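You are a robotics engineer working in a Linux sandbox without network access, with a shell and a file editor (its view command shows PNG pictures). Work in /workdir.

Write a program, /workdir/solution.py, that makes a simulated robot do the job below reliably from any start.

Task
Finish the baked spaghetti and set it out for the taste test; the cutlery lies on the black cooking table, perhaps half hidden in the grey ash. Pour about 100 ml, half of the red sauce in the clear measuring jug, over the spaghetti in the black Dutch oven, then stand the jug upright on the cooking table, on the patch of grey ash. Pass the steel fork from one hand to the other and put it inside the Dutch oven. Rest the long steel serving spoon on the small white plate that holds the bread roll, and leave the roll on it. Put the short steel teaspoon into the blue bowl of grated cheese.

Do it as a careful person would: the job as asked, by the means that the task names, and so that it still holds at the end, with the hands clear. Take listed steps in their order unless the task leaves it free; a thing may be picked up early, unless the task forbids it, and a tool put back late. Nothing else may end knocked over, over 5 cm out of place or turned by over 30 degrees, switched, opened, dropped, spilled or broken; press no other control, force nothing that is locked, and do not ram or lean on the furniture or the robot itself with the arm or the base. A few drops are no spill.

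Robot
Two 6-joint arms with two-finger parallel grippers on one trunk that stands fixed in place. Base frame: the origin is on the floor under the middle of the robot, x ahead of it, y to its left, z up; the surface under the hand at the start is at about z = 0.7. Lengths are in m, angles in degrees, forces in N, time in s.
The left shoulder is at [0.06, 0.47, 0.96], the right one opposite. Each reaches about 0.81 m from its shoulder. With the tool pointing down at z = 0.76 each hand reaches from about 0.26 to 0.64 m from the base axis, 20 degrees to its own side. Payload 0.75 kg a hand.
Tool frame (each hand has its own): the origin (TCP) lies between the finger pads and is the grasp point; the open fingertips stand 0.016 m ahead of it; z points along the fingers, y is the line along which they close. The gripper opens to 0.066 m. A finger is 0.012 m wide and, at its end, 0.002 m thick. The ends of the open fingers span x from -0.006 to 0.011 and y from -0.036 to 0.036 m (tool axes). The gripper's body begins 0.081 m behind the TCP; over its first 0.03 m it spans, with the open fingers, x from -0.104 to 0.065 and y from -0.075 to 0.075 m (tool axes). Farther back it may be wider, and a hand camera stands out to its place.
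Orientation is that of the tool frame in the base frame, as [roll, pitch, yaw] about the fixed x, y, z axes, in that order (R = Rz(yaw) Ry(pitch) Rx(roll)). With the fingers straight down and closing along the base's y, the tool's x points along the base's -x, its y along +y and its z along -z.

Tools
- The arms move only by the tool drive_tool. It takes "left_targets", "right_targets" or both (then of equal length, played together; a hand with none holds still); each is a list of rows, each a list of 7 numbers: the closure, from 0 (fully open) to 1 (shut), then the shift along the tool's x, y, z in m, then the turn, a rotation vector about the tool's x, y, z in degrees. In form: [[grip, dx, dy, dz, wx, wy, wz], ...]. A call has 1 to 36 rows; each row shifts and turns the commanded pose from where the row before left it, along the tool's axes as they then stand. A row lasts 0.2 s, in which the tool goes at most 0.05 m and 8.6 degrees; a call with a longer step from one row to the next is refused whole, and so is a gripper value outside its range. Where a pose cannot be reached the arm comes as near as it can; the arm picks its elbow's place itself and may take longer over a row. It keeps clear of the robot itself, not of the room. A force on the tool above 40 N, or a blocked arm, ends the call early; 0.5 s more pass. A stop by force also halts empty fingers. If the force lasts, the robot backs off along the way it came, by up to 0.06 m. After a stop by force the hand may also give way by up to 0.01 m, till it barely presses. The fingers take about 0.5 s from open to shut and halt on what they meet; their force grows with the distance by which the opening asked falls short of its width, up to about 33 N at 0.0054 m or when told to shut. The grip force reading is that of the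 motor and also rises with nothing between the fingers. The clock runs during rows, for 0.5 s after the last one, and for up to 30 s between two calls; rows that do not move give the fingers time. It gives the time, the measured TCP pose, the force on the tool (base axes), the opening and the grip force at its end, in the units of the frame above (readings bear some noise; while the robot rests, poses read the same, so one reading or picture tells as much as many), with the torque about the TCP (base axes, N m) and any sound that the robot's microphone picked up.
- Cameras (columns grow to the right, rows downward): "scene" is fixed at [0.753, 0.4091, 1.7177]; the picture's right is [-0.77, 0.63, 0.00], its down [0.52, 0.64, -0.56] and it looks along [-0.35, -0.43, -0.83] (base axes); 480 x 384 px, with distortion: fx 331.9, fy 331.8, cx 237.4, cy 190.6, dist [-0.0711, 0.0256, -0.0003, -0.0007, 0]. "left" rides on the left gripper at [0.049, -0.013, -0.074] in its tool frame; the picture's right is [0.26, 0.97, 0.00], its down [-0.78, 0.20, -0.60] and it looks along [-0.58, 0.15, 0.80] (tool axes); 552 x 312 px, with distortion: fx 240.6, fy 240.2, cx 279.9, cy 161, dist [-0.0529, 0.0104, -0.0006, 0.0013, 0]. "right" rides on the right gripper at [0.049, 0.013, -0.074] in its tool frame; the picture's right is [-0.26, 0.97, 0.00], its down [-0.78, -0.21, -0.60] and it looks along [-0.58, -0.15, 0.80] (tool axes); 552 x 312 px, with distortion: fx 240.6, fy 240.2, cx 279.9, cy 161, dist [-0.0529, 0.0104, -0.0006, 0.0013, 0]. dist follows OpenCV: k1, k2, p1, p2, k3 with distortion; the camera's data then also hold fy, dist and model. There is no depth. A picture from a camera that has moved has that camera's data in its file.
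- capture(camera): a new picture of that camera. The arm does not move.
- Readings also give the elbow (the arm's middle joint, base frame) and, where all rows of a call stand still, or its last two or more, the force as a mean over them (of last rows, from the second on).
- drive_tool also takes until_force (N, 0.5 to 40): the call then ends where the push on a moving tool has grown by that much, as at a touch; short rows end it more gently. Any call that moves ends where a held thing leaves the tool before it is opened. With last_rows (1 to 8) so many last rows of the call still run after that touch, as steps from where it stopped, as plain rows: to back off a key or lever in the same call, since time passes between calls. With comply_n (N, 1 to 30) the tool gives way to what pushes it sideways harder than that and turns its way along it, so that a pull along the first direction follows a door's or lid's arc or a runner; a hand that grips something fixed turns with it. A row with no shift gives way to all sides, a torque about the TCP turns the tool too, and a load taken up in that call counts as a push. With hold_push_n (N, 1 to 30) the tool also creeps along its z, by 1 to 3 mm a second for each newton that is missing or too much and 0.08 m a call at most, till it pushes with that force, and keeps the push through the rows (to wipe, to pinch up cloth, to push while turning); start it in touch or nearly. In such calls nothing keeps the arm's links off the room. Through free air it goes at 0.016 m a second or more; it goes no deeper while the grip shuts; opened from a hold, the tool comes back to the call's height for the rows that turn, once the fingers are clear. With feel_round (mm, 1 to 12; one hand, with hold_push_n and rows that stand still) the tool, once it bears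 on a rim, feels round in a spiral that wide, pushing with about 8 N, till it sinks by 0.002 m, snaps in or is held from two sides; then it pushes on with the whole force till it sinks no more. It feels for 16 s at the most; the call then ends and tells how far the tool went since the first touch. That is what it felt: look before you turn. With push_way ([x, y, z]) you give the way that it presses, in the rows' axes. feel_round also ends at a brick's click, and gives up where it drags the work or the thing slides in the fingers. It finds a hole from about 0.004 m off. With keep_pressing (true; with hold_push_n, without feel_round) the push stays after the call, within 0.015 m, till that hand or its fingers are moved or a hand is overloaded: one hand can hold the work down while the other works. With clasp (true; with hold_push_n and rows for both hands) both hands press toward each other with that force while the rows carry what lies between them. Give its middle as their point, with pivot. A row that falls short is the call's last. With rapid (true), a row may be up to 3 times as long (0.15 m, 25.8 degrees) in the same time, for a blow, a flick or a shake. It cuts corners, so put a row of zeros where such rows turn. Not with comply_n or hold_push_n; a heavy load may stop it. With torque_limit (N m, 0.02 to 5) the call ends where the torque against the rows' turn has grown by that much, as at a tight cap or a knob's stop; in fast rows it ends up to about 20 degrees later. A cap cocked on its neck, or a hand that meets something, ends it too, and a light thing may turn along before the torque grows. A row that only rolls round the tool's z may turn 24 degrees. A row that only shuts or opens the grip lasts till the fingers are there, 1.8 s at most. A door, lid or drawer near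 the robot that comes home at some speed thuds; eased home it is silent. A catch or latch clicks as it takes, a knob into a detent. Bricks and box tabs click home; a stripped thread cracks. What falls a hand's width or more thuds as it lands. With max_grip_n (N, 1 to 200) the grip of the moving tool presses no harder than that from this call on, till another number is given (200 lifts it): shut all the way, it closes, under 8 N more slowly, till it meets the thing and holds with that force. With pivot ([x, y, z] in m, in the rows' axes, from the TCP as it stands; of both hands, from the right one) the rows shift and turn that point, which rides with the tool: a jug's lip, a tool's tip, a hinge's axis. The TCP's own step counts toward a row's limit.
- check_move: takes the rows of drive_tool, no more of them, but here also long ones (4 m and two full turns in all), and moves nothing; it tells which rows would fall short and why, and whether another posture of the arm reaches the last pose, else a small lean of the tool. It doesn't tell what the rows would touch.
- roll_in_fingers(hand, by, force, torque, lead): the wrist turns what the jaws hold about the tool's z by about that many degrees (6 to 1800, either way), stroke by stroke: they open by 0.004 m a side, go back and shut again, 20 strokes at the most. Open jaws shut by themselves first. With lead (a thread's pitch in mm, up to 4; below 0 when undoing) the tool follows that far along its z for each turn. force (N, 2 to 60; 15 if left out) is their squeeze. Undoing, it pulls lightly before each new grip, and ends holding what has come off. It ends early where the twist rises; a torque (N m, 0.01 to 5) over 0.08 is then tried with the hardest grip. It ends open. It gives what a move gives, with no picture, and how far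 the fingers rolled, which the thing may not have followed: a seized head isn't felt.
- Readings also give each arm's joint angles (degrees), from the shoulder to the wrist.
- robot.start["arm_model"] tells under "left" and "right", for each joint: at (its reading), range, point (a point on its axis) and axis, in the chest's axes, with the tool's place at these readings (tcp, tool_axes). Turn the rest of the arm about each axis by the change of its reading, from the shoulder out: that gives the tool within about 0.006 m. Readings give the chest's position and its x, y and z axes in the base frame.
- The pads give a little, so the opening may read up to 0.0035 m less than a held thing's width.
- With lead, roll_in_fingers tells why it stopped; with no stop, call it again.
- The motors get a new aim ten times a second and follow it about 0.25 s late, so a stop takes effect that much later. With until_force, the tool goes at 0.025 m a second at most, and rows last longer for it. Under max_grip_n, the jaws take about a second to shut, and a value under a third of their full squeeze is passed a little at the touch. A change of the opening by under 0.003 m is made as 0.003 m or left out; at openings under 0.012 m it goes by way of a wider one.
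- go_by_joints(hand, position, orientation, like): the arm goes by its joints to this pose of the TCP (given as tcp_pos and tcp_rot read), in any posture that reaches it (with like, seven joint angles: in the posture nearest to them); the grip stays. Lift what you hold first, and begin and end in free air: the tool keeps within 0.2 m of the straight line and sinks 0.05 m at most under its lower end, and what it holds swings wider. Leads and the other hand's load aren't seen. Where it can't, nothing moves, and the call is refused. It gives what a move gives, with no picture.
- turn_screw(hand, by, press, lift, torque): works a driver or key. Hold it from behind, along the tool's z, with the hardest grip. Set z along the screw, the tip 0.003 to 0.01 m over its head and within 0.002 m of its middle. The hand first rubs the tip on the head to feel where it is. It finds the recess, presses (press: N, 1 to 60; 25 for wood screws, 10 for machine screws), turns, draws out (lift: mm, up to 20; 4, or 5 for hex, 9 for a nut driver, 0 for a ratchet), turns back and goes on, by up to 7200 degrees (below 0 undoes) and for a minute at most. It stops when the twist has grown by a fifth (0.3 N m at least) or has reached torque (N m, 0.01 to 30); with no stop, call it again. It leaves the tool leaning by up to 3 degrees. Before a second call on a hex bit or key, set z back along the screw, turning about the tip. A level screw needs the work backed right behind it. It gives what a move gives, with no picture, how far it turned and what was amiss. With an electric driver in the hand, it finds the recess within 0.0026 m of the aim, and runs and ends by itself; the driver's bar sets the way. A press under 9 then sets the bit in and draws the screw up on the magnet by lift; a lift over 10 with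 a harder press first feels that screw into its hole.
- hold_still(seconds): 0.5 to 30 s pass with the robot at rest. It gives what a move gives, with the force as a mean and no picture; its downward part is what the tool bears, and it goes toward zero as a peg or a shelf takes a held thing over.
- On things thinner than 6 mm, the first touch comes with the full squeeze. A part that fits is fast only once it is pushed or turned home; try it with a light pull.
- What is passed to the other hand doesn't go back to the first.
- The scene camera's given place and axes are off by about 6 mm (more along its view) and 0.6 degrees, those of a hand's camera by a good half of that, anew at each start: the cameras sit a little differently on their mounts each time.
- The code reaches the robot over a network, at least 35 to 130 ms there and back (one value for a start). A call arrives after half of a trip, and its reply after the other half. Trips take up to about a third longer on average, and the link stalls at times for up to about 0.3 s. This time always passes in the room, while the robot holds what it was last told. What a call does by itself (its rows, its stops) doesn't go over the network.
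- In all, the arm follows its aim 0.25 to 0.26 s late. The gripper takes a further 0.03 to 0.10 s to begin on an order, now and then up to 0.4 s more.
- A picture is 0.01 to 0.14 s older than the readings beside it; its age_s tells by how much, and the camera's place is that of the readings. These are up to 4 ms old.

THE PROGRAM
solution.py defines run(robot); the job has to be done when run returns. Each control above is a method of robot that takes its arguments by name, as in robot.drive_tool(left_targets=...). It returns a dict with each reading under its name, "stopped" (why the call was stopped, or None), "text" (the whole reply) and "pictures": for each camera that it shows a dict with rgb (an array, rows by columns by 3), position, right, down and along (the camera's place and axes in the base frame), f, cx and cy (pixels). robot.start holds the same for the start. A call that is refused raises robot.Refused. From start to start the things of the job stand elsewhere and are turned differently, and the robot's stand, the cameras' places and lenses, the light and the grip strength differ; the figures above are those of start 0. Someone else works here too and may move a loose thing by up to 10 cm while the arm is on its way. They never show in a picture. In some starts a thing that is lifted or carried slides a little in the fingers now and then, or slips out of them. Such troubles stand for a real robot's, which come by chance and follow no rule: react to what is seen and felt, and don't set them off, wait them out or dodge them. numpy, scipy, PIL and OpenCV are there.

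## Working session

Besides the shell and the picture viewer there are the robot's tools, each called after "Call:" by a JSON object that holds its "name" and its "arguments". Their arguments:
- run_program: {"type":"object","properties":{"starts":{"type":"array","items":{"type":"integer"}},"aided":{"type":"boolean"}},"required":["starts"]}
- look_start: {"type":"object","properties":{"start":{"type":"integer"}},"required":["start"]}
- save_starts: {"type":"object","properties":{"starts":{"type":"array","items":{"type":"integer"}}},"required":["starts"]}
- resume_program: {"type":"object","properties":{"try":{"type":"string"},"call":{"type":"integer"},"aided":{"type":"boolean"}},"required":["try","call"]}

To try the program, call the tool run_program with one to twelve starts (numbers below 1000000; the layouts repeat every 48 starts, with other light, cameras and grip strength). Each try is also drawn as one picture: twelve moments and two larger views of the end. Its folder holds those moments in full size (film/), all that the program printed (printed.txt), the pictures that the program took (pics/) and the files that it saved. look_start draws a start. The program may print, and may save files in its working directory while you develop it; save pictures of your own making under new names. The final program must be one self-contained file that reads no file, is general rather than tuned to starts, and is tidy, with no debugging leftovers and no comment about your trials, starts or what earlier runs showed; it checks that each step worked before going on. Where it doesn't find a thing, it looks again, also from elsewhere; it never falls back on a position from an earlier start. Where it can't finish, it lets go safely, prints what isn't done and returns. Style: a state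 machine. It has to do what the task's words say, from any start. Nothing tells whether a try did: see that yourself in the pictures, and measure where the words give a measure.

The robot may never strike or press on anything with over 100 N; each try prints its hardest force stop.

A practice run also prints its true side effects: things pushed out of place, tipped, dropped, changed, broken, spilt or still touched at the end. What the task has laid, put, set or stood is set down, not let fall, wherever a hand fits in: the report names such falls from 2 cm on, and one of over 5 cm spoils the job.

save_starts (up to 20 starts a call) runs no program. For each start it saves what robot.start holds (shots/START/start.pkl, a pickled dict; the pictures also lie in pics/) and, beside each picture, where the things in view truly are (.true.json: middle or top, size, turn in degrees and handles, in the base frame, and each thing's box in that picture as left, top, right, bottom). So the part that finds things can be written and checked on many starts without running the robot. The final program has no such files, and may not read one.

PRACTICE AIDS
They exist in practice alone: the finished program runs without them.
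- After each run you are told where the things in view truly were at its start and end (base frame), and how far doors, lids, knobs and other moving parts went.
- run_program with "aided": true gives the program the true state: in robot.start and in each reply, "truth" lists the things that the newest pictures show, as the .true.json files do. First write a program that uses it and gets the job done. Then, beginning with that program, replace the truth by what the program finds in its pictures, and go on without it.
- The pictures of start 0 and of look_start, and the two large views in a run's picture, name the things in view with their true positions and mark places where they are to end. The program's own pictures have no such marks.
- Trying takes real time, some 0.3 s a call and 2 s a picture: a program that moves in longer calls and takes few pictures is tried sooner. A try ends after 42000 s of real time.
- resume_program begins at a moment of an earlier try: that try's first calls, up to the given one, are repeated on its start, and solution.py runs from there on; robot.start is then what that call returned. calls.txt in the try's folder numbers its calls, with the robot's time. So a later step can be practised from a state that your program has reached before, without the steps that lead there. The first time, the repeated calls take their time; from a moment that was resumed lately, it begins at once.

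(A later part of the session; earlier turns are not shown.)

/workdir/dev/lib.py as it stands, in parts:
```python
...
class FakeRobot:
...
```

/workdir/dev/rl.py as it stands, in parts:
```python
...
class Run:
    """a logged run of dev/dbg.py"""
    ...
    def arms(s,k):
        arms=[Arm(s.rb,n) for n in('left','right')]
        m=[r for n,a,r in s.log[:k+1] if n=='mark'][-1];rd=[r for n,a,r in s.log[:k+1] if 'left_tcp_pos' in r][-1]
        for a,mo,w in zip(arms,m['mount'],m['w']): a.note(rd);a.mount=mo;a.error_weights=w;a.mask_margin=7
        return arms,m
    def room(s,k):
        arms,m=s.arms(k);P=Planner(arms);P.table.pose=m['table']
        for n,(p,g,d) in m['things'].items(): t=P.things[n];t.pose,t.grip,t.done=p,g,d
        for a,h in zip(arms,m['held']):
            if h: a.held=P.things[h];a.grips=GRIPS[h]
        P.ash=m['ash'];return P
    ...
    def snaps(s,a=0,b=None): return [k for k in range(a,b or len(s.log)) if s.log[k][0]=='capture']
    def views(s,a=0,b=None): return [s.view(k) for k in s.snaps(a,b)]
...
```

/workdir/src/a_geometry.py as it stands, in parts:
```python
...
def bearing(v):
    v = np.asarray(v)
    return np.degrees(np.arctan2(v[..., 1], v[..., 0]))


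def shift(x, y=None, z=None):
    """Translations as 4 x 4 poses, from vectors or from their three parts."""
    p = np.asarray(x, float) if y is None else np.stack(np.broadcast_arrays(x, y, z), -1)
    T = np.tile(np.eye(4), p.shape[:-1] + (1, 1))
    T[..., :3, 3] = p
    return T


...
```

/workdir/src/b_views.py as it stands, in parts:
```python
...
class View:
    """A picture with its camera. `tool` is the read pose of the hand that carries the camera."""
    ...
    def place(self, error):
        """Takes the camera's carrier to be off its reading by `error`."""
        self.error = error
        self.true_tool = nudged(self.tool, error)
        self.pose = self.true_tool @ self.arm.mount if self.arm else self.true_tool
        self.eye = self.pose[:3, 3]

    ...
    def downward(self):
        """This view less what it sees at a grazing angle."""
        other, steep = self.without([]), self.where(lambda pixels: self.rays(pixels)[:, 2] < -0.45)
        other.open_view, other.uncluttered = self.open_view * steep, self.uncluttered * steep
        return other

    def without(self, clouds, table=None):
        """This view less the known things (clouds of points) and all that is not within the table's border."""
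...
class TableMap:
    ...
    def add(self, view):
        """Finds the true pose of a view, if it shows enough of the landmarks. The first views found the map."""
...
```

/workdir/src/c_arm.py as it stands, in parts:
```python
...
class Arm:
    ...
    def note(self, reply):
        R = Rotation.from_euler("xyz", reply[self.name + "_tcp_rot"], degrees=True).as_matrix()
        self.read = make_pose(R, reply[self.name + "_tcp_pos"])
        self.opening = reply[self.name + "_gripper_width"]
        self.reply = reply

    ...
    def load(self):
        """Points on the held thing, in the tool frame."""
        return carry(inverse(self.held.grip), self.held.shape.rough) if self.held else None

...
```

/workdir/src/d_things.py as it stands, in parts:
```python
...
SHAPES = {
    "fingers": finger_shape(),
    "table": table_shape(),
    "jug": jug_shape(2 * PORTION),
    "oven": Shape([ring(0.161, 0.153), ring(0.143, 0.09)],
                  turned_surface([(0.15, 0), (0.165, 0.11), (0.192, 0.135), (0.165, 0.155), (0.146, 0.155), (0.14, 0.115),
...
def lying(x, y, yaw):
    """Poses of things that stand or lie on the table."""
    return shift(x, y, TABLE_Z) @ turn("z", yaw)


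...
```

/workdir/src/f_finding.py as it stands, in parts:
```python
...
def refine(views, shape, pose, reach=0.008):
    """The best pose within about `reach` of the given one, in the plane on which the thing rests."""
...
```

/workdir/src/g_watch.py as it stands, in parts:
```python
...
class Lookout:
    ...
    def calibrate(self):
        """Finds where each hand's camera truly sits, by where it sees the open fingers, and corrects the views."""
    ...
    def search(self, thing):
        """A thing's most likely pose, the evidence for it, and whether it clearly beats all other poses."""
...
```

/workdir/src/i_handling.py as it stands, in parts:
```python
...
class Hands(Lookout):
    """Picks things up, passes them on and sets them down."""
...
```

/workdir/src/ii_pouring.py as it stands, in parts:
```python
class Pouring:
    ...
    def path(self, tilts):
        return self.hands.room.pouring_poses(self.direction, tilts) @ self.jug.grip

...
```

Call:
{"name": "run_program", "arguments": {"starts": [53,55,57,89,63,64,65,67,72,73,81,83], "aided": true}}

```text
start 53: the program ran to its end; ended at 346 s after 168 calls; force stops 0; side effects: none; picture: runs/027_start53/film.png
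truly, at the start (base frame, m): measuring jug middle [0.315, -0.03, 0.772], turned 180.0 degrees; dutch oven middle [0.453, -0.396, 0.777], turned -85.0 degrees; cooking table coal spot top [0.45, 0.18, 0.7], turned -90.0 degrees; fork middle [0.36, 0.33, 0.711], turned 0.0 degrees; serving spoon middle [0.41, 0.11, 0.711], turned 0.0 degrees; bread plate middle [0.53, 0.0, 0.71], turned -90.0 degrees; teaspoon middle [0.315, 0.264, 0.707], turned -24.0 degrees; parmesan bowl middle [0.582, 0.35, 0.728], turned 176.0 degrees; cheesy meatball middle [0.386, -0.29, 0.801]; plain meatball middle [0.416, -0.265, 0.791]; cheesy meatball middle [0.356, -0.307, 0.792]; cheesy meatball middle [0.448, -0.261, 0.799]; baked spaghetti serving middle [0.398, -0.295, 0.768]; baked spaghetti serving middle [0.359, -0.341, 0.765]; baked spaghetti serving middle [0.448, -0.284, 0.769]; baked spaghetti serving middle [0.427, -0.359, 0.771]
truly, at the end (base frame, m): measuring jug middle [0.473, 0.221, 0.772], turned 3.0 degrees; dutch oven middle [0.453, -0.396, 0.777], turned -85.0 degrees; cooking table coal spot top [0.45, 0.18, 0.7], turned -90.0 degrees; fork middle [0.453, -0.395, 0.795], turned -179.0 degrees; serving spoon middle [0.482, -0.024, 0.725], turned -36.0 degrees; bread plate middle [0.53, 0.0, 0.71], turned -91.0 degrees; teaspoon middle [0.549, 0.341, 0.75], turned 14.0 degrees; parmesan bowl middle [0.582, 0.35, 0.728], turned 176.0 degrees; cheesy meatball middle [0.327, -0.42, 0.786]; cheesy meatball middle [0.396, -0.499, 0.787]; baked spaghetti serving middle [0.347, -0.409, 0.768]; cheesy meatball middle [0.356, -0.307, 0.792]; baked spaghetti serving middle [0.4, -0.488, 0.766]; baked spaghetti serving middle [0.416, -0.421, 0.77]; cheesy meatball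 middle [0.386, -0.29, 0.801]; plain meatball middle [0.461, -0.519, 0.787]
truly, parts that move: wire bail turns from 0 (shut) to 90 (open) degrees: -0 at the start, -0 to -0 on the way, -0 at the end
The job is done.
su maro maro taju po stju stju ch tafo pafo lacu ch lacu ch lacu ch fi left 109 keep 108 real 634

start 55: the program ran to its end; ended at 422 s after 193 calls; force stops 0; side effects: none; picture: runs/027_start55/film.png
truly, at the start (base frame, m): measuring jug middle [0.315, -0.03, 0.772], turned 180.0 degrees; dutch oven middle [0.415, -0.359, 0.777], turned -13.0 degrees; cooking table coal spot top [0.45, 0.18, 0.7], turned -90.0 degrees; fork middle [0.33, 0.214, 0.711], turned -180.0 degrees; serving spoon middle [0.41, 0.11, 0.711], turned 0.0 degrees; bread plate middle [0.53, 0.0, 0.71], turned -90.0 degrees; teaspoon middle [0.389, 0.309, 0.707], turned -51.0 degrees; parmesan bowl middle [0.531, 0.289, 0.728], turned 88.0 degrees; wire bail middle [0.438, -0.267, 0.835], turned to -0.0 degrees (shut 0.0, open 90.0); baked spaghetti serving middle [0.382, -0.252, 0.769]; baked spaghetti serving middle [0.337, -0.28, 0.767]; baked spaghetti serving middle [0.436, -0.252, 0.768]; cheesy meatball middle [0.285, -0.322, 0.799]; cheesy meatball middle [0.495, -0.26, 0.79]; baked spaghetti serving middle [0.402, -0.316, 0.77]; baked spaghetti serving middle [0.307, -0.329, 0.769]
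truly, at the end (base frame, m): measuring jug middle [0.453, 0.185, 0.772], turned -1.0 degrees; dutch oven middle [0.415, -0.359, 0.777], turned -13.0 degrees; cooking table coal spot top [0.45, 0.18, 0.7], turned -90.0 degrees; fork middle [0.409, -0.36, 0.797], turned 179.0 degrees; serving spoon middle [0.496, -0.039, 0.726], turned 121.0 degrees; bread plate middle [0.53, 0.0, 0.71], turned -90.0 degrees; teaspoon middle [0.508, 0.312, 0.75], turned -44.0 degrees; parmesan bowl middle [0.531, 0.289, 0.728], turned 88.0 degrees; cheesy meatball middle [0.294, -0.39, 0.801]; cheesy meatball middle [0.3, -0.424, 0.792]; plain meatball middle [0.279, -0.354, 0.791]; cheesy meatball middle [0.285, -0.322, 0.799]; cheesy meatball middle [0.399, -0.487, 0.786]; baked spaghetti serving middle [0.334, -0.432, 0.765]; baked spaghetti serving middle [0.302, -0.381, 0.768]; baked spaghetti serving middle [0.395, -0.464, 0.768]
truly, parts that move: wire bail turns from 0 (shut) to 90 (open) degrees: -0 at the start, -0 to -0 on the way, -0 at the end
The job is done.
su maro maro maro taju po stju stju ch tafo pafo lacu ch lacu ch lacu ch fi left 108 keep 107 real 772

start 57: the program ran to its end; ended at 391 s after 180 calls; force stops 0; side effects: none; picture: runs/027_start57/film.png
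truly, at the start (base frame, m): measuring jug middle [0.376, -0.052, 0.772], turned -177.0 degrees; dutch oven middle [0.458, -0.394, 0.777], turned -179.0 degrees; cooking table coal spot top [0.5, 0.13, 0.7], turned -90.0 degrees; fork middle [0.427, 0.3, 0.711], turned 11.0 degrees; serving spoon middle [0.46, 0.06, 0.711], turned 0.0 degrees; bread plate middle [0.58, -0.05, 0.71], turned -90.0 degrees; teaspoon middle [0.398, 0.138, 0.707], turned 11.0 degrees; parmesan bowl middle [0.628, 0.302, 0.728], turned -77.0 degrees; cheesy meatball middle [0.359, -0.331, 0.787]; baked spaghetti serving middle [0.451, -0.287, 0.768]; baked spaghetti serving middle [0.37, -0.335, 0.766]; baked spaghetti serving middle [0.435, -0.356, 0.77]; plain meatball middle [0.335, -0.394, 0.787]; cheesy meatball middle [0.554, -0.304, 0.792]; baked spaghetti serving middle [0.519, -0.304, 0.765]; bread roll middle [0.58, -0.05, 0.73]
truly, at the end (base frame, m): measuring jug middle [0.549, 0.178, 0.772], turned -24.0 degrees; dutch oven middle [0.458, -0.394, 0.777], turned -179.0 degrees; cooking table coal spot top [0.5, 0.13, 0.7], turned -90.0 degrees; fork middle [0.476, -0.397, 0.794], turned 174.0 degrees; serving spoon middle [0.552, -0.01, 0.726], turned -121.0 degrees; bread plate middle [0.58, -0.05, 0.71], turned -90.0 degrees; teaspoon middle [0.605, 0.327, 0.75], turned -44.0 degrees; parmesan bowl middle [0.628, 0.302, 0.728], turned -77.0 degrees; wire bail middle [0.458, -0.489, 0.835], turned to -0.0 degrees (shut 0.0, open 90.0); plain meatball middle [0.335, -0.394, 0.787]; cheesy meatball middle [0.405, -0.509, 0.79]; baked spaghetti serving middle [0.353, -0.422, 0.765]; cheesy meatball middle [0.359, -0.331, 0.787]; baked spaghetti serving middle [0.401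, -0.488, 0.763]; baked spaghetti serving middle [0.415, -0.415, 0.767]; baked spaghetti serving middle [0.37, -0.335, 0.766]
truly, parts that move: wire bail turns from 0 (shut) to 90 (open) degrees: -0 at the start, -0 to -0 on the way, -0 at the end
The job is done.
su maro taju po stju stju maro maro stju ch tafo pafo lacu ch lacu ch lacu ch fi left 100 keep 99 real 724

start 89: the program ran to its end; ended at 469 s after 218 calls; force stops 0; side effects: none; picture: runs/027_start89/film.png
truly, at the start (base frame, m): measuring jug middle [0.349, -0.006, 0.772], turned 87.0 degrees; dutch oven middle [0.436, -0.39, 0.777], turned 23.0 degrees; cooking table coal spot top [0.45, 0.18, 0.7], turned -90.0 degrees; fork middle [0.355, 0.343, 0.711], turned 5.0 degrees; serving spoon middle [0.387, 0.139, 0.711], turned -175.0 degrees; bread plate middle [0.53, 0.0, 0.71], turned -90.0 degrees; teaspoon middle [0.4, 0.256, 0.707], turned 159.0 degrees; parmesan bowl middle [0.573, 0.328, 0.728], turned 83.0 degrees; wire bail middle [0.401, -0.301, 0.835], turned to -0.0 degrees (shut 0.0, open 90.0); cheesy meatball middle [0.443, -0.263, 0.79]; baked spaghetti serving middle [0.39, -0.29, 0.768]; baked spaghetti serving middle [0.347, -0.322, 0.769]; baked spaghetti serving middle [0.454, -0.281, 0.763]; baked spaghetti serving middle [0.4, -0.363, 0.77]; baked spaghetti serving middle [0.326, -0.372, 0.767]; baked spaghetti serving middle [0.468, -0.354, 0.767]
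truly, at the end (base frame, m): measuring jug middle [0.486, 0.22, 0.772], turned 2.0 degrees; dutch oven middle [0.436, -0.39, 0.777], turned 23.0 degrees; cooking table coal spot top [0.45, 0.18, 0.7], turned -90.0 degrees; fork middle [0.444, -0.386, 0.794], turned -175.0 degrees; serving spoon middle [0.497, -0.033, 0.726], turned 106.0 degrees; bread plate middle [0.53, 0.0, 0.71], turned -90.0 degrees; teaspoon middle [0.591, 0.294, 0.751], turned 121.0 degrees; parmesan bowl middle [0.573, 0.328, 0.728], turned 83.0 degrees; cheesy meatball middle [0.309, -0.436, 0.799]; cheesy meatball middle [0.356, -0.486, 0.801]; plain meatball middle [0.323, -0.466, 0.791]; cheesy meatball middle [0.381, -0.51, 0.792]; wire bail middle [0.401, -0.301, 0.835], turned to -0.0 degrees (shut 0.0, open 90.0); baked spaghetti serving middle [0.331, -0.429, 0.769]; baked spaghetti serving middle [0.357, -0.474, 0.768]; baked spaghetti serving middle [0.327, -0.372, 0.767]
truly, parts that move: wire bail turns from 0 (shut) to 90 (open) degrees: -0 at the start, -0 to -0 on the way, -0 at the end
MAKE_ROOM: the left hand did not get hold of the teaspoon
MAKE_ROOM: the teaspoon is not where it was
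The job is done.
su maro re maro re se maro maro taju taju po stju stju ch tafo pafo lacu ch lacu ch lacu ch fi left 110 keep 109 real 882

start 63: the program ran to its end; ended at 506 s after 227 calls; force stops 3, the hardest at 43 N; side effects: none; picture: runs/027_start63/film.png
truly, at the start (base frame, m): measuring jug middle [0.265, -0.03, 0.772], turned 180.0 degrees; dutch oven middle [0.412, -0.376, 0.777], turned -29.0 degrees; cooking table coal spot top [0.4, 0.18, 0.7], turned -90.0 degrees; fork middle [0.33, 0.386, 0.711], turned 0.0 degrees; serving spoon middle [0.36, 0.11, 0.711], turned 0.0 degrees; bread plate middle [0.48, 0.0, 0.71], turned -90.0 degrees; teaspoon middle [0.39, 0.226, 0.707], turned 98.0 degrees; parmesan bowl middle [0.498, 0.259, 0.728], turned -113.0 degrees; cheesy meatball middle [0.362, -0.495, 0.786]; cheesy meatball middle [0.466, -0.48, 0.787]; baked spaghetti serving middle [0.413, -0.421, 0.77]; baked spaghetti serving middle [0.364, -0.472, 0.768]; wire bail middle [0.46, -0.293, 0.835], turned to -0.0 degrees (shut 0.0, open 90.0); cheesy meatball middle [0.287, -0.372, 0.801]; cheesy meatball middle [0.284, -0.407, 0.792]; baked spaghetti serving middle [0.459, -0.471, 0.766]
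truly, at the end (base frame, m): measuring jug middle [0.32, 0.213, 0.772], turned 148.0 degrees; dutch oven middle [0.412, -0.376, 0.777], turned -29.0 degrees; cooking table coal spot top [0.4, 0.18, 0.7], turned -90.0 degrees; fork middle [0.407, -0.374, 0.798], turned -179.0 degrees; serving spoon middle [0.425, -0.019, 0.723], turned 71.0 degrees; bread plate middle [0.481, -0.004, 0.71], turned -92.0 degrees; teaspoon middle [0.506, 0.227, 0.75], turned 102.0 degrees; parmesan bowl middle [0.498, 0.259, 0.728], turned -113.0 degrees; cheesy meatball middle [0.287, -0.372, 0.801]; cheesy meatball middle [0.284, -0.407, 0.792]; cheesy meatball middle [0.362, -0.495, 0.786]; plain meatball middle [0.282, -0.334, 0.791]; baked spaghetti serving middle [0.314, -0.423, 0.765]; cheesy meatball middle [0.297, -0.305, 0.799]; baked spaghetti serving middle [0.364, -0.472, 0.768]; baked spaghetti serving middle [0.298, -0.366, 0.768]
truly, parts that move: wire bail turns from 0 (shut) to 90 (open) degrees: -0 at the start, -0 to -0 on the way, -0 at the end
TAKE_JUG: the left arm was stopped in row 9 (left hand): the force on the tool passed its limit at 43 N (the readings are from after the stop); the commanded pose is now the measured one
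TAKE_JUG: the left arm was stopped in row 4 (left hand): the force on the tool passed its limit at 40 N (the readings are from after the stop); the commanded pose is now the measured one
TAKE_JUG: the left arm was stopped in row 8 (left hand): the force on the tool passed its limit at 40 N (the readings are from after the stop); the commanded pose is now the measured one
TAKE_JUG: the jug is not where it was
The job is done.
su maro maro taju re taju re taju re taju taju re se taju po stju stju ch tafo pafo lacu ch lacu ch lacu ch fi left 111 keep 110 real 990

start 64: the program ran to its end; ended at 393 s after 184 calls; force stops 0; side effects: none; picture: runs/027_start64/film.png
truly, at the start (base frame, m): measuring jug middle [0.344, -0.056, 0.772], turned 5.0 degrees; dutch oven middle [0.409, -0.35, 0.777], turned 2.0 degrees; cooking table coal spot top [0.45, 0.18, 0.7], turned -90.0 degrees; fork middle [0.333, 0.359, 0.711], turned 21.0 degrees; serving spoon middle [0.376, 0.141, 0.711], turned -7.0 degrees; bread plate middle [0.53, 0.0, 0.71], turned -90.0 degrees; teaspoon middle [0.33, 0.265, 0.707], turned 0.0 degrees; parmesan bowl middle [0.573, 0.295, 0.728], turned 33.0 degrees; wire bail middle [0.409, -0.255, 0.835], turned to -0.0 degrees (shut 0.0, open 90.0); cheesy meatball middle [0.462, -0.234, 0.79]; baked spaghetti serving middle [0.403, -0.241, 0.768]; baked spaghetti serving middle [0.351, -0.254, 0.769]; baked spaghetti serving middle [0.314, -0.293, 0.767]; baked spaghetti serving middle [0.466, -0.255, 0.763]; baked spaghetti serving middle [0.386, -0.312, 0.77]; cheesy meatball middle [0.274, -0.346, 0.799]
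truly, at the end (base frame, m): measuring jug middle [0.464, 0.254, 0.772], turned 97.0 degrees; dutch oven middle [0.409, -0.35, 0.777], turned 2.0 degrees; cooking table coal spot top [0.45, 0.18, 0.7], turned -90.0 degrees; fork middle [0.403, -0.35, 0.795], turned -180.0 degrees; serving spoon middle [0.484, 0.003, 0.727], turned -75.0 degrees; bread plate middle [0.53, 0.0, 0.71], turned -90.0 degrees; teaspoon middle [0.549, 0.318, 0.75], turned -44.0 degrees; parmesan bowl middle [0.573, 0.295, 0.728], turned 33.0 degrees; cheesy meatball middle [0.299, -0.41, 0.801]; cheesy meatball middle [0.314, -0.441, 0.792]; plain meatball middle [0.276, -0.379, 0.791]; cheesy meatball middle [0.274, -0.346, 0.799]; baked spaghetti serving middle [0.305, -0.399, 0.768]; baked spaghetti serving middle [0.348, -0.44, 0.765]; cheesy meatball middle [0.425, -0.478, 0.786]; baked spaghetti serving middle [0.297, -0.348, 0.769]
truly, parts that move: wire bail turns from 0 (shut) to 90 (open) degrees: -0 at the start, -0 to -0 on the way, -0 at the end
The job is done.
su maro maro taju po stju stju ch tafo pafo lacu ch lacu ch lacu ch fi left 111 keep 110 real 723

start 65: the program ran to its end; ended at 530 s after 233 calls; force stops 0; side effects: none; picture: runs/027_start65/film.png
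truly, at the start (base frame, m): measuring jug middle [0.274, -0.026, 0.772], turned -147.0 degrees; dutch oven middle [0.377, -0.38, 0.777], turned 91.0 degrees; cooking table coal spot top [0.4, 0.18, 0.7], turned -90.0 degrees; fork middle [0.398, 0.312, 0.711], turned 95.0 degrees; serving spoon middle [0.455, 0.157, 0.711], turned 4.0 degrees; bread plate middle [0.48, 0.0, 0.71], turned -90.0 degrees; teaspoon middle [0.246, 0.289, 0.707], turned -114.0 degrees; parmesan bowl middle [0.514, 0.314, 0.728], turned -2.0 degrees; plain meatball middle [0.379, -0.257, 0.787]; cheesy meatball middle [0.263, -0.325, 0.79]; baked spaghetti serving middle [0.351, -0.275, 0.765]; wire bail middle [0.282, -0.378, 0.835], turned to -0.0 degrees (shut 0.0, open 90.0); bread roll middle [0.48, 0.0, 0.73]; cheesy meatball middle [0.442, -0.282, 0.787]; baked spaghetti serving middle [0.284, -0.322, 0.763]; baked spaghetti serving middle [0.356, -0.337, 0.767]
truly, at the end (base frame, m): measuring jug middle [0.378, 0.172, 0.772], turned -7.0 degrees; dutch oven middle [0.377, -0.38, 0.777], turned 91.0 degrees; cooking table coal spot top [0.4, 0.18, 0.7], turned -90.0 degrees; fork middle [0.374, -0.383, 0.796], turned 178.0 degrees; serving spoon middle [0.461, -0.045, 0.726], turned 134.0 degrees; bread plate middle [0.48, 0.0, 0.71], turned -90.0 degrees; teaspoon middle [0.494, 0.337, 0.749], turned -42.0 degrees; parmesan bowl middle [0.514, 0.314, 0.728], turned -2.0 degrees; wire bail middle [0.282, -0.378, 0.835], turned to -0.0 degrees (shut 0.0, open 90.0); cheesy meatball middle [0.371, -0.515, 0.799]; baked spaghetti serving middle [0.28, -0.436, 0.769]; baked spaghetti serving middle [0.318, -0.474, 0.767]; plain meatball middle [0.403, -0.514, 0.791]; cheesy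 meatball middle [0.435, -0.491, 0.801]; cheesy meatball middle [0.263, -0.325, 0.79]; baked spaghetti serving middle [0.339, -0.403, 0.77]
truly, parts that move: wire bail turns from 0 (shut) to 90 (open) degrees: -0 at the start, -0 to -0 on the way, -0 at the end
MAKE_ROOM: the serving spoon is not where it was
LAY_CUTLERY: the serving spoon is not where it was
LAY_CUTLERY: the serving spoon has slipped out of the left hand
The job is done.
su maro re se maro maro taju taju po stju stju ch tafo pafo lacu ch lacu re se lacu re se lacu ch lacu ch fi left 109 keep 108 real 916

start 67: the program ran to its end; ended at 421 s after 200 calls; force stops 0; side effects: none; picture: runs/027_start67/film.png
truly, at the start (base frame, m): measuring jug middle [0.339, 0.044, 0.772], turned 6.0 degrees; dutch oven middle [0.426, -0.289, 0.777], turned 94.0 degrees; cooking table coal spot top [0.45, 0.23, 0.7], turned -90.0 degrees; fork middle [0.35, 0.434, 0.711], turned 165.0 degrees; serving spoon middle [0.439, 0.208, 0.711], turned 163.0 degrees; bread plate middle [0.53, 0.05, 0.71], turned -90.0 degrees; teaspoon middle [0.404, 0.334, 0.707], turned 0.0 degrees; parmesan bowl middle [0.573, 0.359, 0.728], turned -112.0 degrees; plain meatball middle [0.421, -0.166, 0.787]; cheesy meatball middle [0.308, -0.241, 0.79]; baked spaghetti serving middle [0.393, -0.186, 0.765]; wire bail middle [0.331, -0.293, 0.835], turned to -0.0 degrees (shut 0.0, open 90.0); baked spaghetti serving middle [0.329, -0.236, 0.763]; cheesy meatball middle [0.485, -0.188, 0.787]; baked spaghetti serving middle [0.403, -0.247, 0.767]; baked spaghetti serving middle [0.481, -0.199, 0.766]
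truly, at the end (base frame, m): measuring jug middle [0.502, 0.25, 0.772], turned 1.0 degrees; dutch oven middle [0.426, -0.289, 0.777], turned 94.0 degrees; cooking table coal spot top [0.45, 0.23, 0.7], turned -90.0 degrees; fork middle [0.426, -0.299, 0.798], turned 179.0 degrees; serving spoon middle [0.492, 0.016, 0.726], turned 107.0 degrees; bread plate middle [0.53, 0.05, 0.71], turned -90.0 degrees; teaspoon middle [0.55, 0.382, 0.75], turned -45.0 degrees; parmesan bowl middle [0.573, 0.359, 0.728], turned -112.0 degrees; wire bail middle [0.331, -0.293, 0.835], turned to -0.0 degrees (shut 0.0, open 90.0); cheesy meatball middle [0.428, -0.424, 0.799]; baked spaghetti serving middle [0.372, -0.386, 0.767]; baked spaghetti serving middle [0.333, -0.351, 0.769]; plain meatball middle [0.46, -0.421, 0.791]; baked spaghetti serving middle [0.428, -0.401, 0.769]; cheesy meatball middle [0.49, -0.397, 0.801]; baked spaghetti serving middle [0.317, -0.3, 0.768]
truly, parts that move: wire bail turns from 0 (shut) to 90 (open) degrees: -0 at the start, -0 to -0 on the way, -0 at the end
The job is done.
su maro maro taju taju po stju stju ch tafo pafo lacu ch lacu ch lacu ch fi left 109 keep 108 real 746

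start 72: the program ran to its end; ended at 427 s after 198 calls; force stops 0; side effects: none; picture: runs/027_start72/film.png
truly, at the start (base frame, m): measuring jug middle [0.315, -0.08, 0.772], turned 180.0 degrees; dutch oven middle [0.423, -0.418, 0.777], turned -107.0 degrees; cooking table coal spot top [0.45, 0.13, 0.7], turned -90.0 degrees; fork middle [0.36, 0.28, 0.711], turned 0.0 degrees; serving spoon middle [0.41, 0.06, 0.711], turned 0.0 degrees; bread plate middle [0.53, -0.05, 0.71], turned -90.0 degrees; teaspoon middle [0.389, 0.182, 0.707], turned 116.0 degrees; parmesan bowl middle [0.57, 0.254, 0.728], turned -68.0 degrees; cheesy meatball middle [0.402, -0.294, 0.801]; cheesy meatball middle [0.368, -0.299, 0.792]; plain meatball middle [0.439, -0.283, 0.791]; cheesy meatball middle [0.47, -0.291, 0.799]; baked spaghetti serving middle [0.411, -0.304, 0.768]; baked spaghetti serving middle [0.357, -0.331, 0.765]; baked spaghetti serving middle [0.461, -0.313, 0.769]; cheesy meatball middle [0.297, -0.392, 0.786]
truly, at the end (base frame, m): measuring jug middle [0.473, 0.151, 0.772], turned -43.0 degrees; dutch oven middle [0.423, -0.418, 0.777], turned -107.0 degrees; fork middle [0.421, -0.413, 0.798], turned 177.0 degrees; serving spoon middle [0.468, -0.062, 0.722], turned -44.0 degrees; bread plate middle [0.53, -0.05, 0.71], turned -90.0 degrees; teaspoon middle [0.389, 0.182, 0.707], turned 116.0 degrees; parmesan bowl middle [0.57, 0.254, 0.728], turned -68.0 degrees; cheesy meatball middle [0.331, -0.491, 0.787]; cheesy meatball middle [0.297, -0.392, 0.786]; plain meatball middle [0.383, -0.535, 0.787]; baked spaghetti serving middle [0.339, -0.482, 0.766]; baked spaghetti serving middle [0.319, -0.39, 0.768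]; baked spaghetti serving middle [0.38, -0.427, 0.77]; wire bail middle [0.513, -0.448, 0.835], turned to -0.0 degrees (shut 0.0, open 90.0); cheesy meatball middle [0.368, -0.299, 0.792]; cheesy meatball middle [0.402, -0.294, 0.801]
truly, parts that move: wire bail turns from 0 (shut) to 90 (open) degrees: -0 at the start, -0 to -0 on the way, -0 at the end
The teaspoon was not found on the table.
The teaspoon was not found on the table.
Not done: placing the teaspoon
su su maro taju po stju stju ch tafo pafo lacu ch lacu ch fi left 100 keep 99 real 722

start 73: the program ran to its end; ended at 348 s after 161 calls; force stops 0; side effects: none; picture: runs/027_start73/film.png
truly, at the start (base frame, m): measuring jug middle [0.315, -0.08, 0.772], turned 180.0 degrees; dutch oven middle [0.382, -0.398, 0.777], turned -96.0 degrees; cooking table coal spot top [0.45, 0.13, 0.7], turned -90.0 degrees; fork middle [0.366, 0.275, 0.711], turned 3.0 degrees; serving spoon middle [0.41, 0.06, 0.711], turned 0.0 degrees; bread plate middle [0.53, -0.05, 0.71], turned -90.0 degrees; teaspoon middle [0.337, 0.183, 0.707], turned 16.0 degrees; parmesan bowl middle [0.575, 0.222, 0.728], turned -56.0 degrees; cheesy meatball middle [0.336, -0.281, 0.801]; plain meatball middle [0.37, -0.262, 0.791]; cheesy meatball middle [0.304, -0.292, 0.792]; cheesy meatball middle [0.402, -0.265, 0.799]; baked spaghetti serving middle [0.347, -0.289, 0.768]; baked spaghetti serving middle [0.3, -0.326, 0.765]; baked spaghetti serving middle [0.398, -0.287, 0.769]; baked spaghetti serving middle [0.364, -0.357, 0.771]
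truly, at the end (base frame, m): measuring jug middle [0.478, 0.15, 0.772], turned -26.0 degrees; dutch oven middle [0.382, -0.398, 0.777], turned -96.0 degrees; cooking table coal spot top [0.45, 0.13, 0.7], turned -90.0 degrees; fork middle [0.379, -0.393, 0.798], turned -179.0 degrees; serving spoon middle [0.482, -0.056, 0.726], turned -60.0 degrees; bread plate middle [0.53, -0.05, 0.71], turned -90.0 degrees; teaspoon middle [0.561, 0.248, 0.749], turned -59.0 degrees; parmesan bowl middle [0.575, 0.222, 0.728], turned -56.0 degrees; cheesy meatball middle [0.307, -0.488, 0.787]; cheesy meatball middle [0.253, -0.398, 0.786]; wire bail middle [0.477, -0.41, 0.835], turned to -0.0 degrees (shut 0.0, open 90.0); plain meatball middle [0.367, -0.52, 0.787]; baked spaghetti serving middle [0.313, -0.478, 0.766]; baked spaghetti serving middle [0.341, -0.416, 0.77]; baked spaghetti serving middle [0.275, -0.391, 0.768]; cheesy meatball middle [0.336, -0.281, 0.801]
truly, parts that move: wire bail turns from 0 (shut) to 90 (open) degrees: -0 at the start, -0 to -0 on the way, -0 at the end
LAY_CUTLERY: the teaspoon has slipped out of the left hand
The job is done.
su maro taju po stju stju ch tafo pafo lacu ch lacu ch lacu re se lacu ch fi left 111 keep 109 real 549

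start 81: the program ran to its end; ended at 403 s after 170 calls; force stops 0; side effects: none; picture: runs/027_start81/film.png
truly, at the start (base frame, m): measuring jug middle [0.372, 0.006, 0.772], turned 102.0 degrees; dutch oven middle [0.488, -0.37, 0.777], turned -84.0 degrees; cooking table coal spot top [0.5, 0.18, 0.7], turned -90.0 degrees; fork middle [0.395, 0.39, 0.711], turned -172.0 degrees; serving spoon middle [0.448, 0.17, 0.711], turned -9.0 degrees; bread plate middle [0.58, 0.0, 0.71], turned -90.0 degrees; teaspoon middle [0.38, 0.265, 0.707], turned 0.0 degrees; parmesan bowl middle [0.628, 0.36, 0.728], turned -85.0 degrees; cheesy meatball middle [0.421, -0.264, 0.801]; plain meatball middle [0.45, -0.239, 0.791]; cheesy meatball middle [0.391, -0.281, 0.792]; cheesy meatball middle [0.482, -0.235, 0.799]; baked spaghetti serving middle [0.432, -0.269, 0.768]; baked spaghetti serving middle [0.394, -0.315, 0.765]; baked spaghetti serving middle [0.483, -0.258, 0.769]; baked spaghetti serving middle [0.462, -0.333, 0.771]
truly, at the end (base frame, m): measuring jug middle [0.519, 0.268, 0.772], turned 85.0 degrees; dutch oven middle [0.488, -0.37, 0.777], turned -84.0 degrees; cooking table coal spot top [0.5, 0.18, 0.7], turned -90.0 degrees; fork middle [0.395, 0.39, 0.711], turned -172.0 degrees; serving spoon middle [0.53, 0.015, 0.725], turned -76.0 degrees; bread plate middle [0.58, 0.0, 0.71], turned -90.0 degrees; teaspoon middle [0.603, 0.386, 0.75], turned -46.0 degrees; parmesan bowl middle [0.628, 0.36, 0.728], turned -85.0 degrees; cheesy meatball middle [0.362, -0.395, 0.786]; cheesy meatball middle [0.432, -0.473, 0.787]; baked spaghetti serving middle [0.382, -0.384, 0.768]; baked spaghetti serving middle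 [0.435, -0.462, 0.766]; cheesy meatball middle [0.391, -0.281, 0.792]; baked spaghetti serving middle [0.451, -0.395, 0.77]; plain meatball middle [0.496, -0.493, 0.787]; baked spaghetti serving middle [0.394, -0.315, 0.765]
truly, parts that move: wire bail turns from 0 (shut) to 90 (open) degrees: -0 at the start, -0 to -0 on the way, -0 at the end
The fork was not found on the table.
The fork was not found on the table.
Not done: passing the fork, placing the fork
su su maro taju taju po stju stju ch lacu ch lacu ch fi left 110 keep 108 real 637

start 83: the program ran to its end; ended at 402 s after 187 calls; force stops 0; side effects: none; picture: runs/027_start83/film.png
truly, at the start (base frame, m): measuring jug middle [0.315, -0.03, 0.772], turned 180.0 degrees; dutch oven middle [0.462, -0.335, 0.777], turned 71.0 degrees; cooking table coal spot top [0.45, 0.18, 0.7], turned -90.0 degrees; fork middle [0.322, 0.346, 0.711], turned 4.0 degrees; serving spoon middle [0.495, 0.143, 0.711], turned -175.0 degrees; bread plate middle [0.53, 0.0, 0.71], turned -90.0 degrees; teaspoon middle [0.391, 0.234, 0.707], turned 15.0 degrees; parmesan bowl middle [0.574, 0.301, 0.728], turned -56.0 degrees; wire bail middle [0.373, -0.301, 0.835], turned to -0.0 degrees (shut 0.0, open 90.0); cheesy meatball middle [0.373, -0.244, 0.79]; baked spaghetti serving middle [0.394, -0.248, 0.763]; baked spaghetti serving middle [0.358, -0.302, 0.768]; plain meatball middle [0.506, -0.22, 0.787]; baked spaghetti serving middle [0.473, -0.227, 0.765]; baked spaghetti serving middle [0.457, -0.287, 0.767]; baked spaghetti serving middle [0.352, -0.355, 0.769]
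truly, at the end (base frame, m): measuring jug middle [0.462, 0.23, 0.772], turned 89.0 degrees; dutch oven middle [0.462, -0.335, 0.777], turned 71.0 degrees; cooking table coal spot top [0.45, 0.18, 0.7], turned -90.0 degrees; fork middle [0.453, -0.35, 0.798], turned -179.0 degrees; serving spoon middle [0.494, -0.034, 0.726], turned 121.0 degrees; bread plate middle [0.53, 0.0, 0.71], turned -90.0 degrees; teaspoon middle [0.551, 0.323, 0.75], turned -45.0 degrees; parmesan bowl middle [0.574, 0.301, 0.728], turned -56.0 degrees; wire bail middle [0.373, -0.301, 0.835], turned to -0.0 degrees (shut 0.0, open 90.0); cheesy meatball middle [0.411, -0.46, 0.799]; plain meatball middle [0.442, -0.47, 0.791]; baked spaghetti serving middle [0.375, -0.403, 0.767]; cheesy meatball middle [0.479, -0.459, 0.801]; baked spaghetti serving middle [0.352, -0.355, 0.768]; baked spaghetti serving middle [0.42, -0.439, 0.769]; baked spaghetti serving middle [0.418, -0.343, 0.77]
truly, parts that move: wire bail turns from 0 (shut) to 90 (open) degrees: -0 at the start, -0 to -0 on the way, -0 at the end
The job is done.
su maro maro maro taju po stju stju ch tafo pafo lacu ch lacu ch lacu ch fi left 109 keep 108 real 699
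```

```bash
cd /workdir && export OMP_NUM_THREADS=1 OPENBLAS_NUM_THREADS=1 && python3 dev/t57.py 027_start72 teaspoon survey 0 11 | cut -c1-200; cp dev/v.png dev/v1.png;  python3 dev/t57.py 027_start81 fork survey 0 11 | cut -c1-200
```

```text
{'name': 'teaspoon', 'centre': [0.389, 0.182, 0.707], 'size': [0.14, 0.029, 0.014], 'yaw': 116.0, 'tilt': 0, 'foot_top_z': [0.7, 0.714], 'handles': [[0.398, 0.165, 0.707]]} 17
11 r 1 best 0.44 False [347. 293.] -5 true [0.37, 8.13] last [0.0, 0.0]
12 r 1 best 0.38 False [347. 293.] -5 true [0.36, 8.99] last [0.37, 1.0]
13 r 1 best 0.38 False [347. 293.] -5 true [0.36, 9.47] last [0.67, 0.49]
14 l 1 best 0.35 False [352. 292.] -6 true [0.34, 10.48] last [0.44, 1.0]
15 l 1 best 0.32 False [352. 292.] -6 true [0.35, 11.47] last [0.68, 1.0]
16 l 1 best 0.36 False [382. 183.] 117 true [0.35, 12.49] last [0.75, 1.0]
17 l 1 best 0.35 False [382. 183.] 117 true [0.35, 13.49] last [0.69, 1.0]
{'name': 'fork', 'centre': [0.395, 0.39, 0.711], 'size': [0.195, 0.025, 0.022], 'yaw': -172.0, 'tilt': 0, 'foot_top_z': [0.7, 0.722], 'handles': [[0.422, 0.394, 0.707]]} 15
11 r 0 best 0.43 True [380. 378.] -176 true [0.42, 5.82] last [0.0, 0.0]
12 l 1 best 0.40 True [380. 377.] -176 true [0.39, 6.39] last [0.38, 0.51]
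13 l 1 best 0.39 True [379. 377.] -176 true [0.38, 7.03] last [0.57, 0.62]
14 l 1 best 0.39 True [382. 384.] -174 true [0.37, 7.63] last [0.28, 0.62]
15 l 1 best 0.40 True [379. 384.] -174 true [0.37, 8.38] last [0.61, 0.7]
```

View /workdir/dev/v1.png

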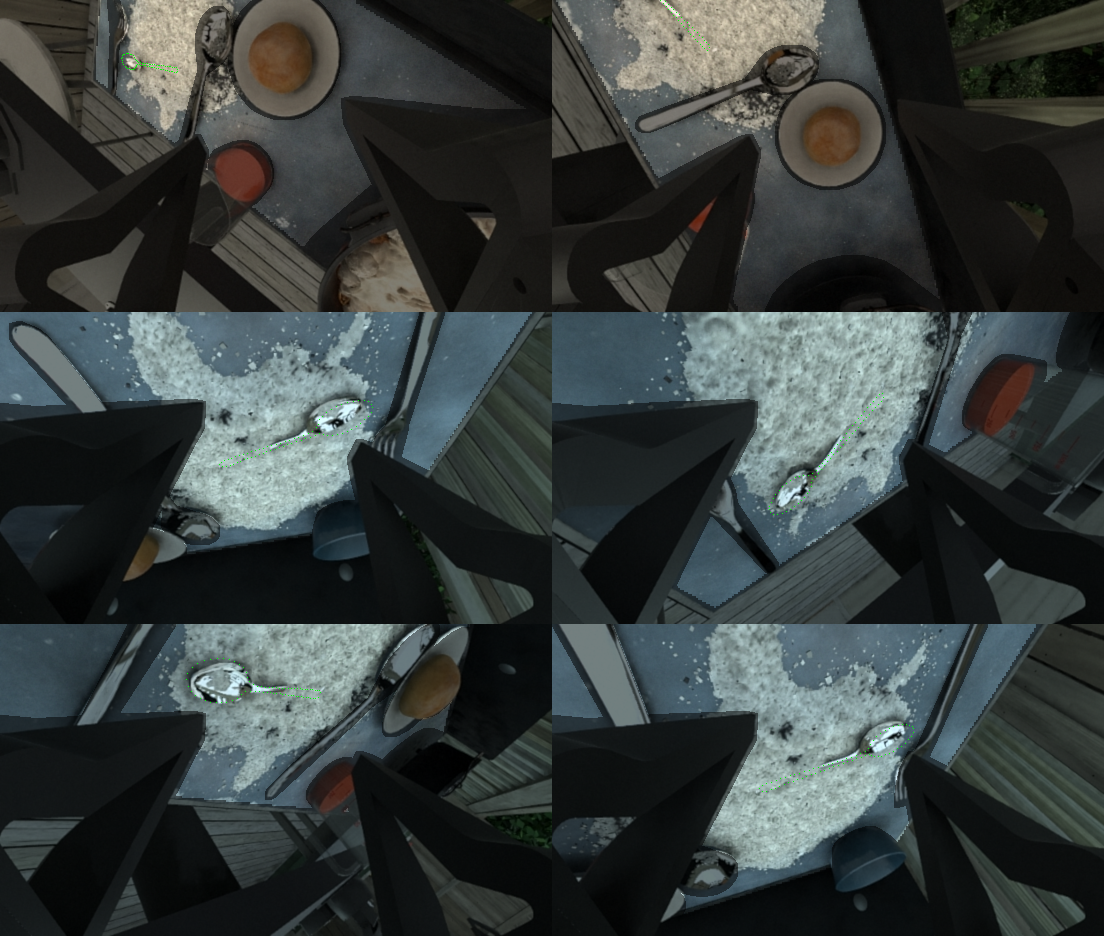

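View /workdir/dev/v.png

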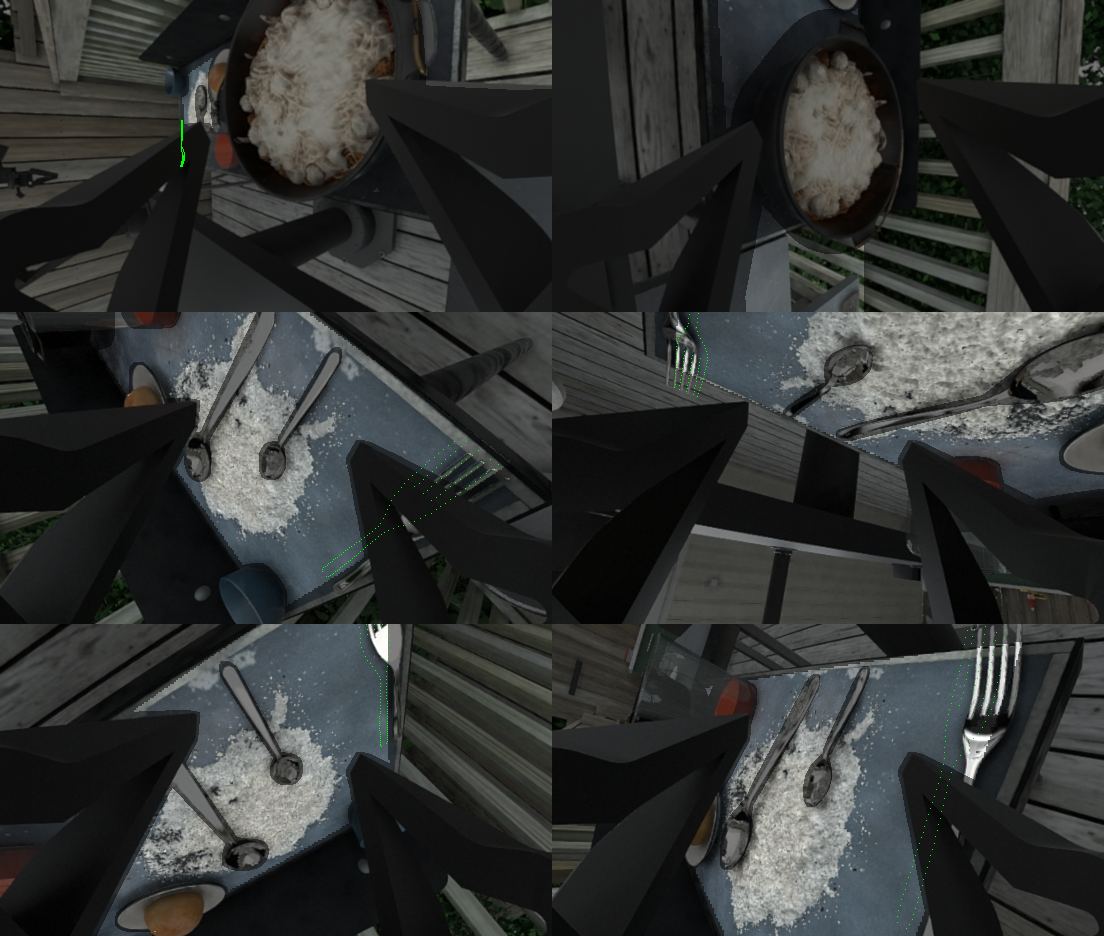

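```bash
cd /workdir && export OMP_NUM_THREADS=1 OPENBLAS_NUM_THREADS=1 && mkdir -p dev/sc && cat > dev/sv.py <<'EOF'
"""cached first surveys: python3 dev/sv.py RUN.. builds; survey(run) loads"""
from rl import *
TN={'jug':'measuring jug','oven':'dutch oven','plate':'bread plate','bowl':'parmesan bowl','roll':'bread roll'}
def build(run):
    R=Run(run);b=[k for k,t in R.marks if t=='<survey'][0];rb=R.rb;H=Hands(rb);T={};ks=[k for k in R.snaps(0,b) if R.log[k][1]['camera']!='scene']
    for n,a,r in R.log[:b][::-1]: T.update({t['name']:t for t in r.get('truth') or []})
    out=[]
    for i,k in enumerate(ks):
        cam=R.log[k][1]['camera'];arm=H.arms[cam=='right'];rd=[r for n,a,r in R.log[:k+1] if 'left_tcp_pos' in r][-1];arm.note(rd)
        v=View(R.log[k][2]['pictures'][cam],arm).without([]);H.map.add(v);H.views.append(v);out.append((cam,{q:w for q,w in rd.items() if q not in('pictures','truth')},R.log[k][2]['pictures'][cam]))
        if i==10: H.calibrate()
    pickle.dump(dict(start=R.log[0][2],T=T,views=out,err=[(v.error,v.located) for v in H.views],mount=[a.mount for a in H.arms],w=[a.error_weights for a in H.arms],marks=H.map.points),open(f'dev/sc/{run}.pkl','wb'))
def survey(run):
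    D=pickle.load(open(f'dev/sc/{run}.pkl','rb'));H=Hands(FakeRobot(D['start']))
    for i,((cam,rd,pic),(e,loc)) in enumerate(zip(D['views'],D['err'])):
        arm=H.arms[cam=='right'];arm.note(rd)
        if i>10: arm.mount=D['mount'][cam=='right'];arm.mask_margin=7
        v=View(pic,arm);v.name=cam;v.located=loc;H.views.append(v)
    for a,m,w in zip(H.arms,D['mount'],D['w']): a.mount=m;a.error_weights=w
    for v,(e,loc) in zip(H.views,D['err']): v.place(e)
    H.T=D['T'];H.marks=D['marks'];return H
def truepose(H,name):
    t=H.T.get(TN.get(name,name))
    return t and lying(*t['centre'][:2],t.get('yaw') or 0)@shift(-.015*(name=='jug'),0,0)
ALL=sorted(os.path.basename(f)[:-4] for f in glob.glob('dev/sc/*.pkl'))
if __name__=='__main__':
    for run in sys.argv[1:]: build(run)
EOF
L=$(cd runs; ls -d 019_*/log.pkl 02[127]_*/log.pkl | cut -d/ -f1); time (echo $L | xargs -n 6 -P 2 python3 dev/sv.py); ls dev/sc | wc -l; du -sh dev/sc
cat > dev/t64.py <<'EOF'
from sv import *
for run in ALL:
    H=survey(run);H.views=H.views[:11];p,s,d=H.search(H.room.table);pl=truepose(H,'plate');V=[v.downward() for v in H.views]
    q=refine(V,SHAPES['plate'],pl,.016);b=refine(V,SHAPES['bowl'],truepose(H,'bowl'),.016);off=(q-pl)[:2,3];offb=(b-truepose(H,'bowl'))[:2,3];true=pl[:2,3]+[-.275,.41]
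    e=(p[:2,3]-true-(off+offb)/2)*1e3
    print(run[2:].replace('start',''),f'{s:.2f}',np.round(e).astype(int),f'{bearing(p[:3,0]):.0f}',end=' | ')
EOF
python3 dev/t64.py
```

```text
35
285M	dev/sc
9_0 0.98 [-5 -1] 0 | 9_12 1.10 [-3  2] -0 | 9_18 1.12 [-2 -1] -0 | 9_23 1.10 [-7 -1] 0 | 9_3 1.10 [-1  1] -0 | 9_36 1.07 [-7  1] -0 | 1_18 1.13 [-2 -1] -0 | 1_2 1.08 [-6 -4] 0 | 1_26 1.00 [0 1] -1 | 1_4 1.13 [-2  0] -0 | 1_6 1.02 [-10   0] 0 | 2_1 1.12 [-6  0] 0 | 2_10 0.93 [-11  -1] 0 | 2_11 1.12 [-1  4] -1 | 2_13 0.92 [-5 -3] 0 | 2_14 0.89 [-4 -2] 0 | 2_29 1.09 [-10   0] 0 | 2_3 1.07 [-1  3] -1 | 2_41 0.91 [0 5] -1 | 2_5 1.19 [-6  0] 0 | 2_7 1.12 [-10   3] -0 | 2_8 0.98 [-4  1] -0 | 2_9 1.28 [-5 -2] 0 | 7_53 1.04 [-6  0] 0 | 7_55 1.01 [-8  1] -0 | 7_57 1.27 [-5 -1] 0 | 7_63 0.99 [-6 -9] 0 | 7_64 0.80 [-8  4] -1 | 7_65 1.11 [-5 -1] 0 | 7_67 1.04 [-5  0] 0 | 7_72 1.00 [-1 -2] -0 | 7_73 1.06 [0 6] -1 | 7_81 0.84 [-6 -3] 1 | 7_83 1.09 [-1  2] -1 | 7_89 1.08 [-7  7] -1 | 
real	1m16.805s
user	2m20.631s
sys	0m10.478s
```

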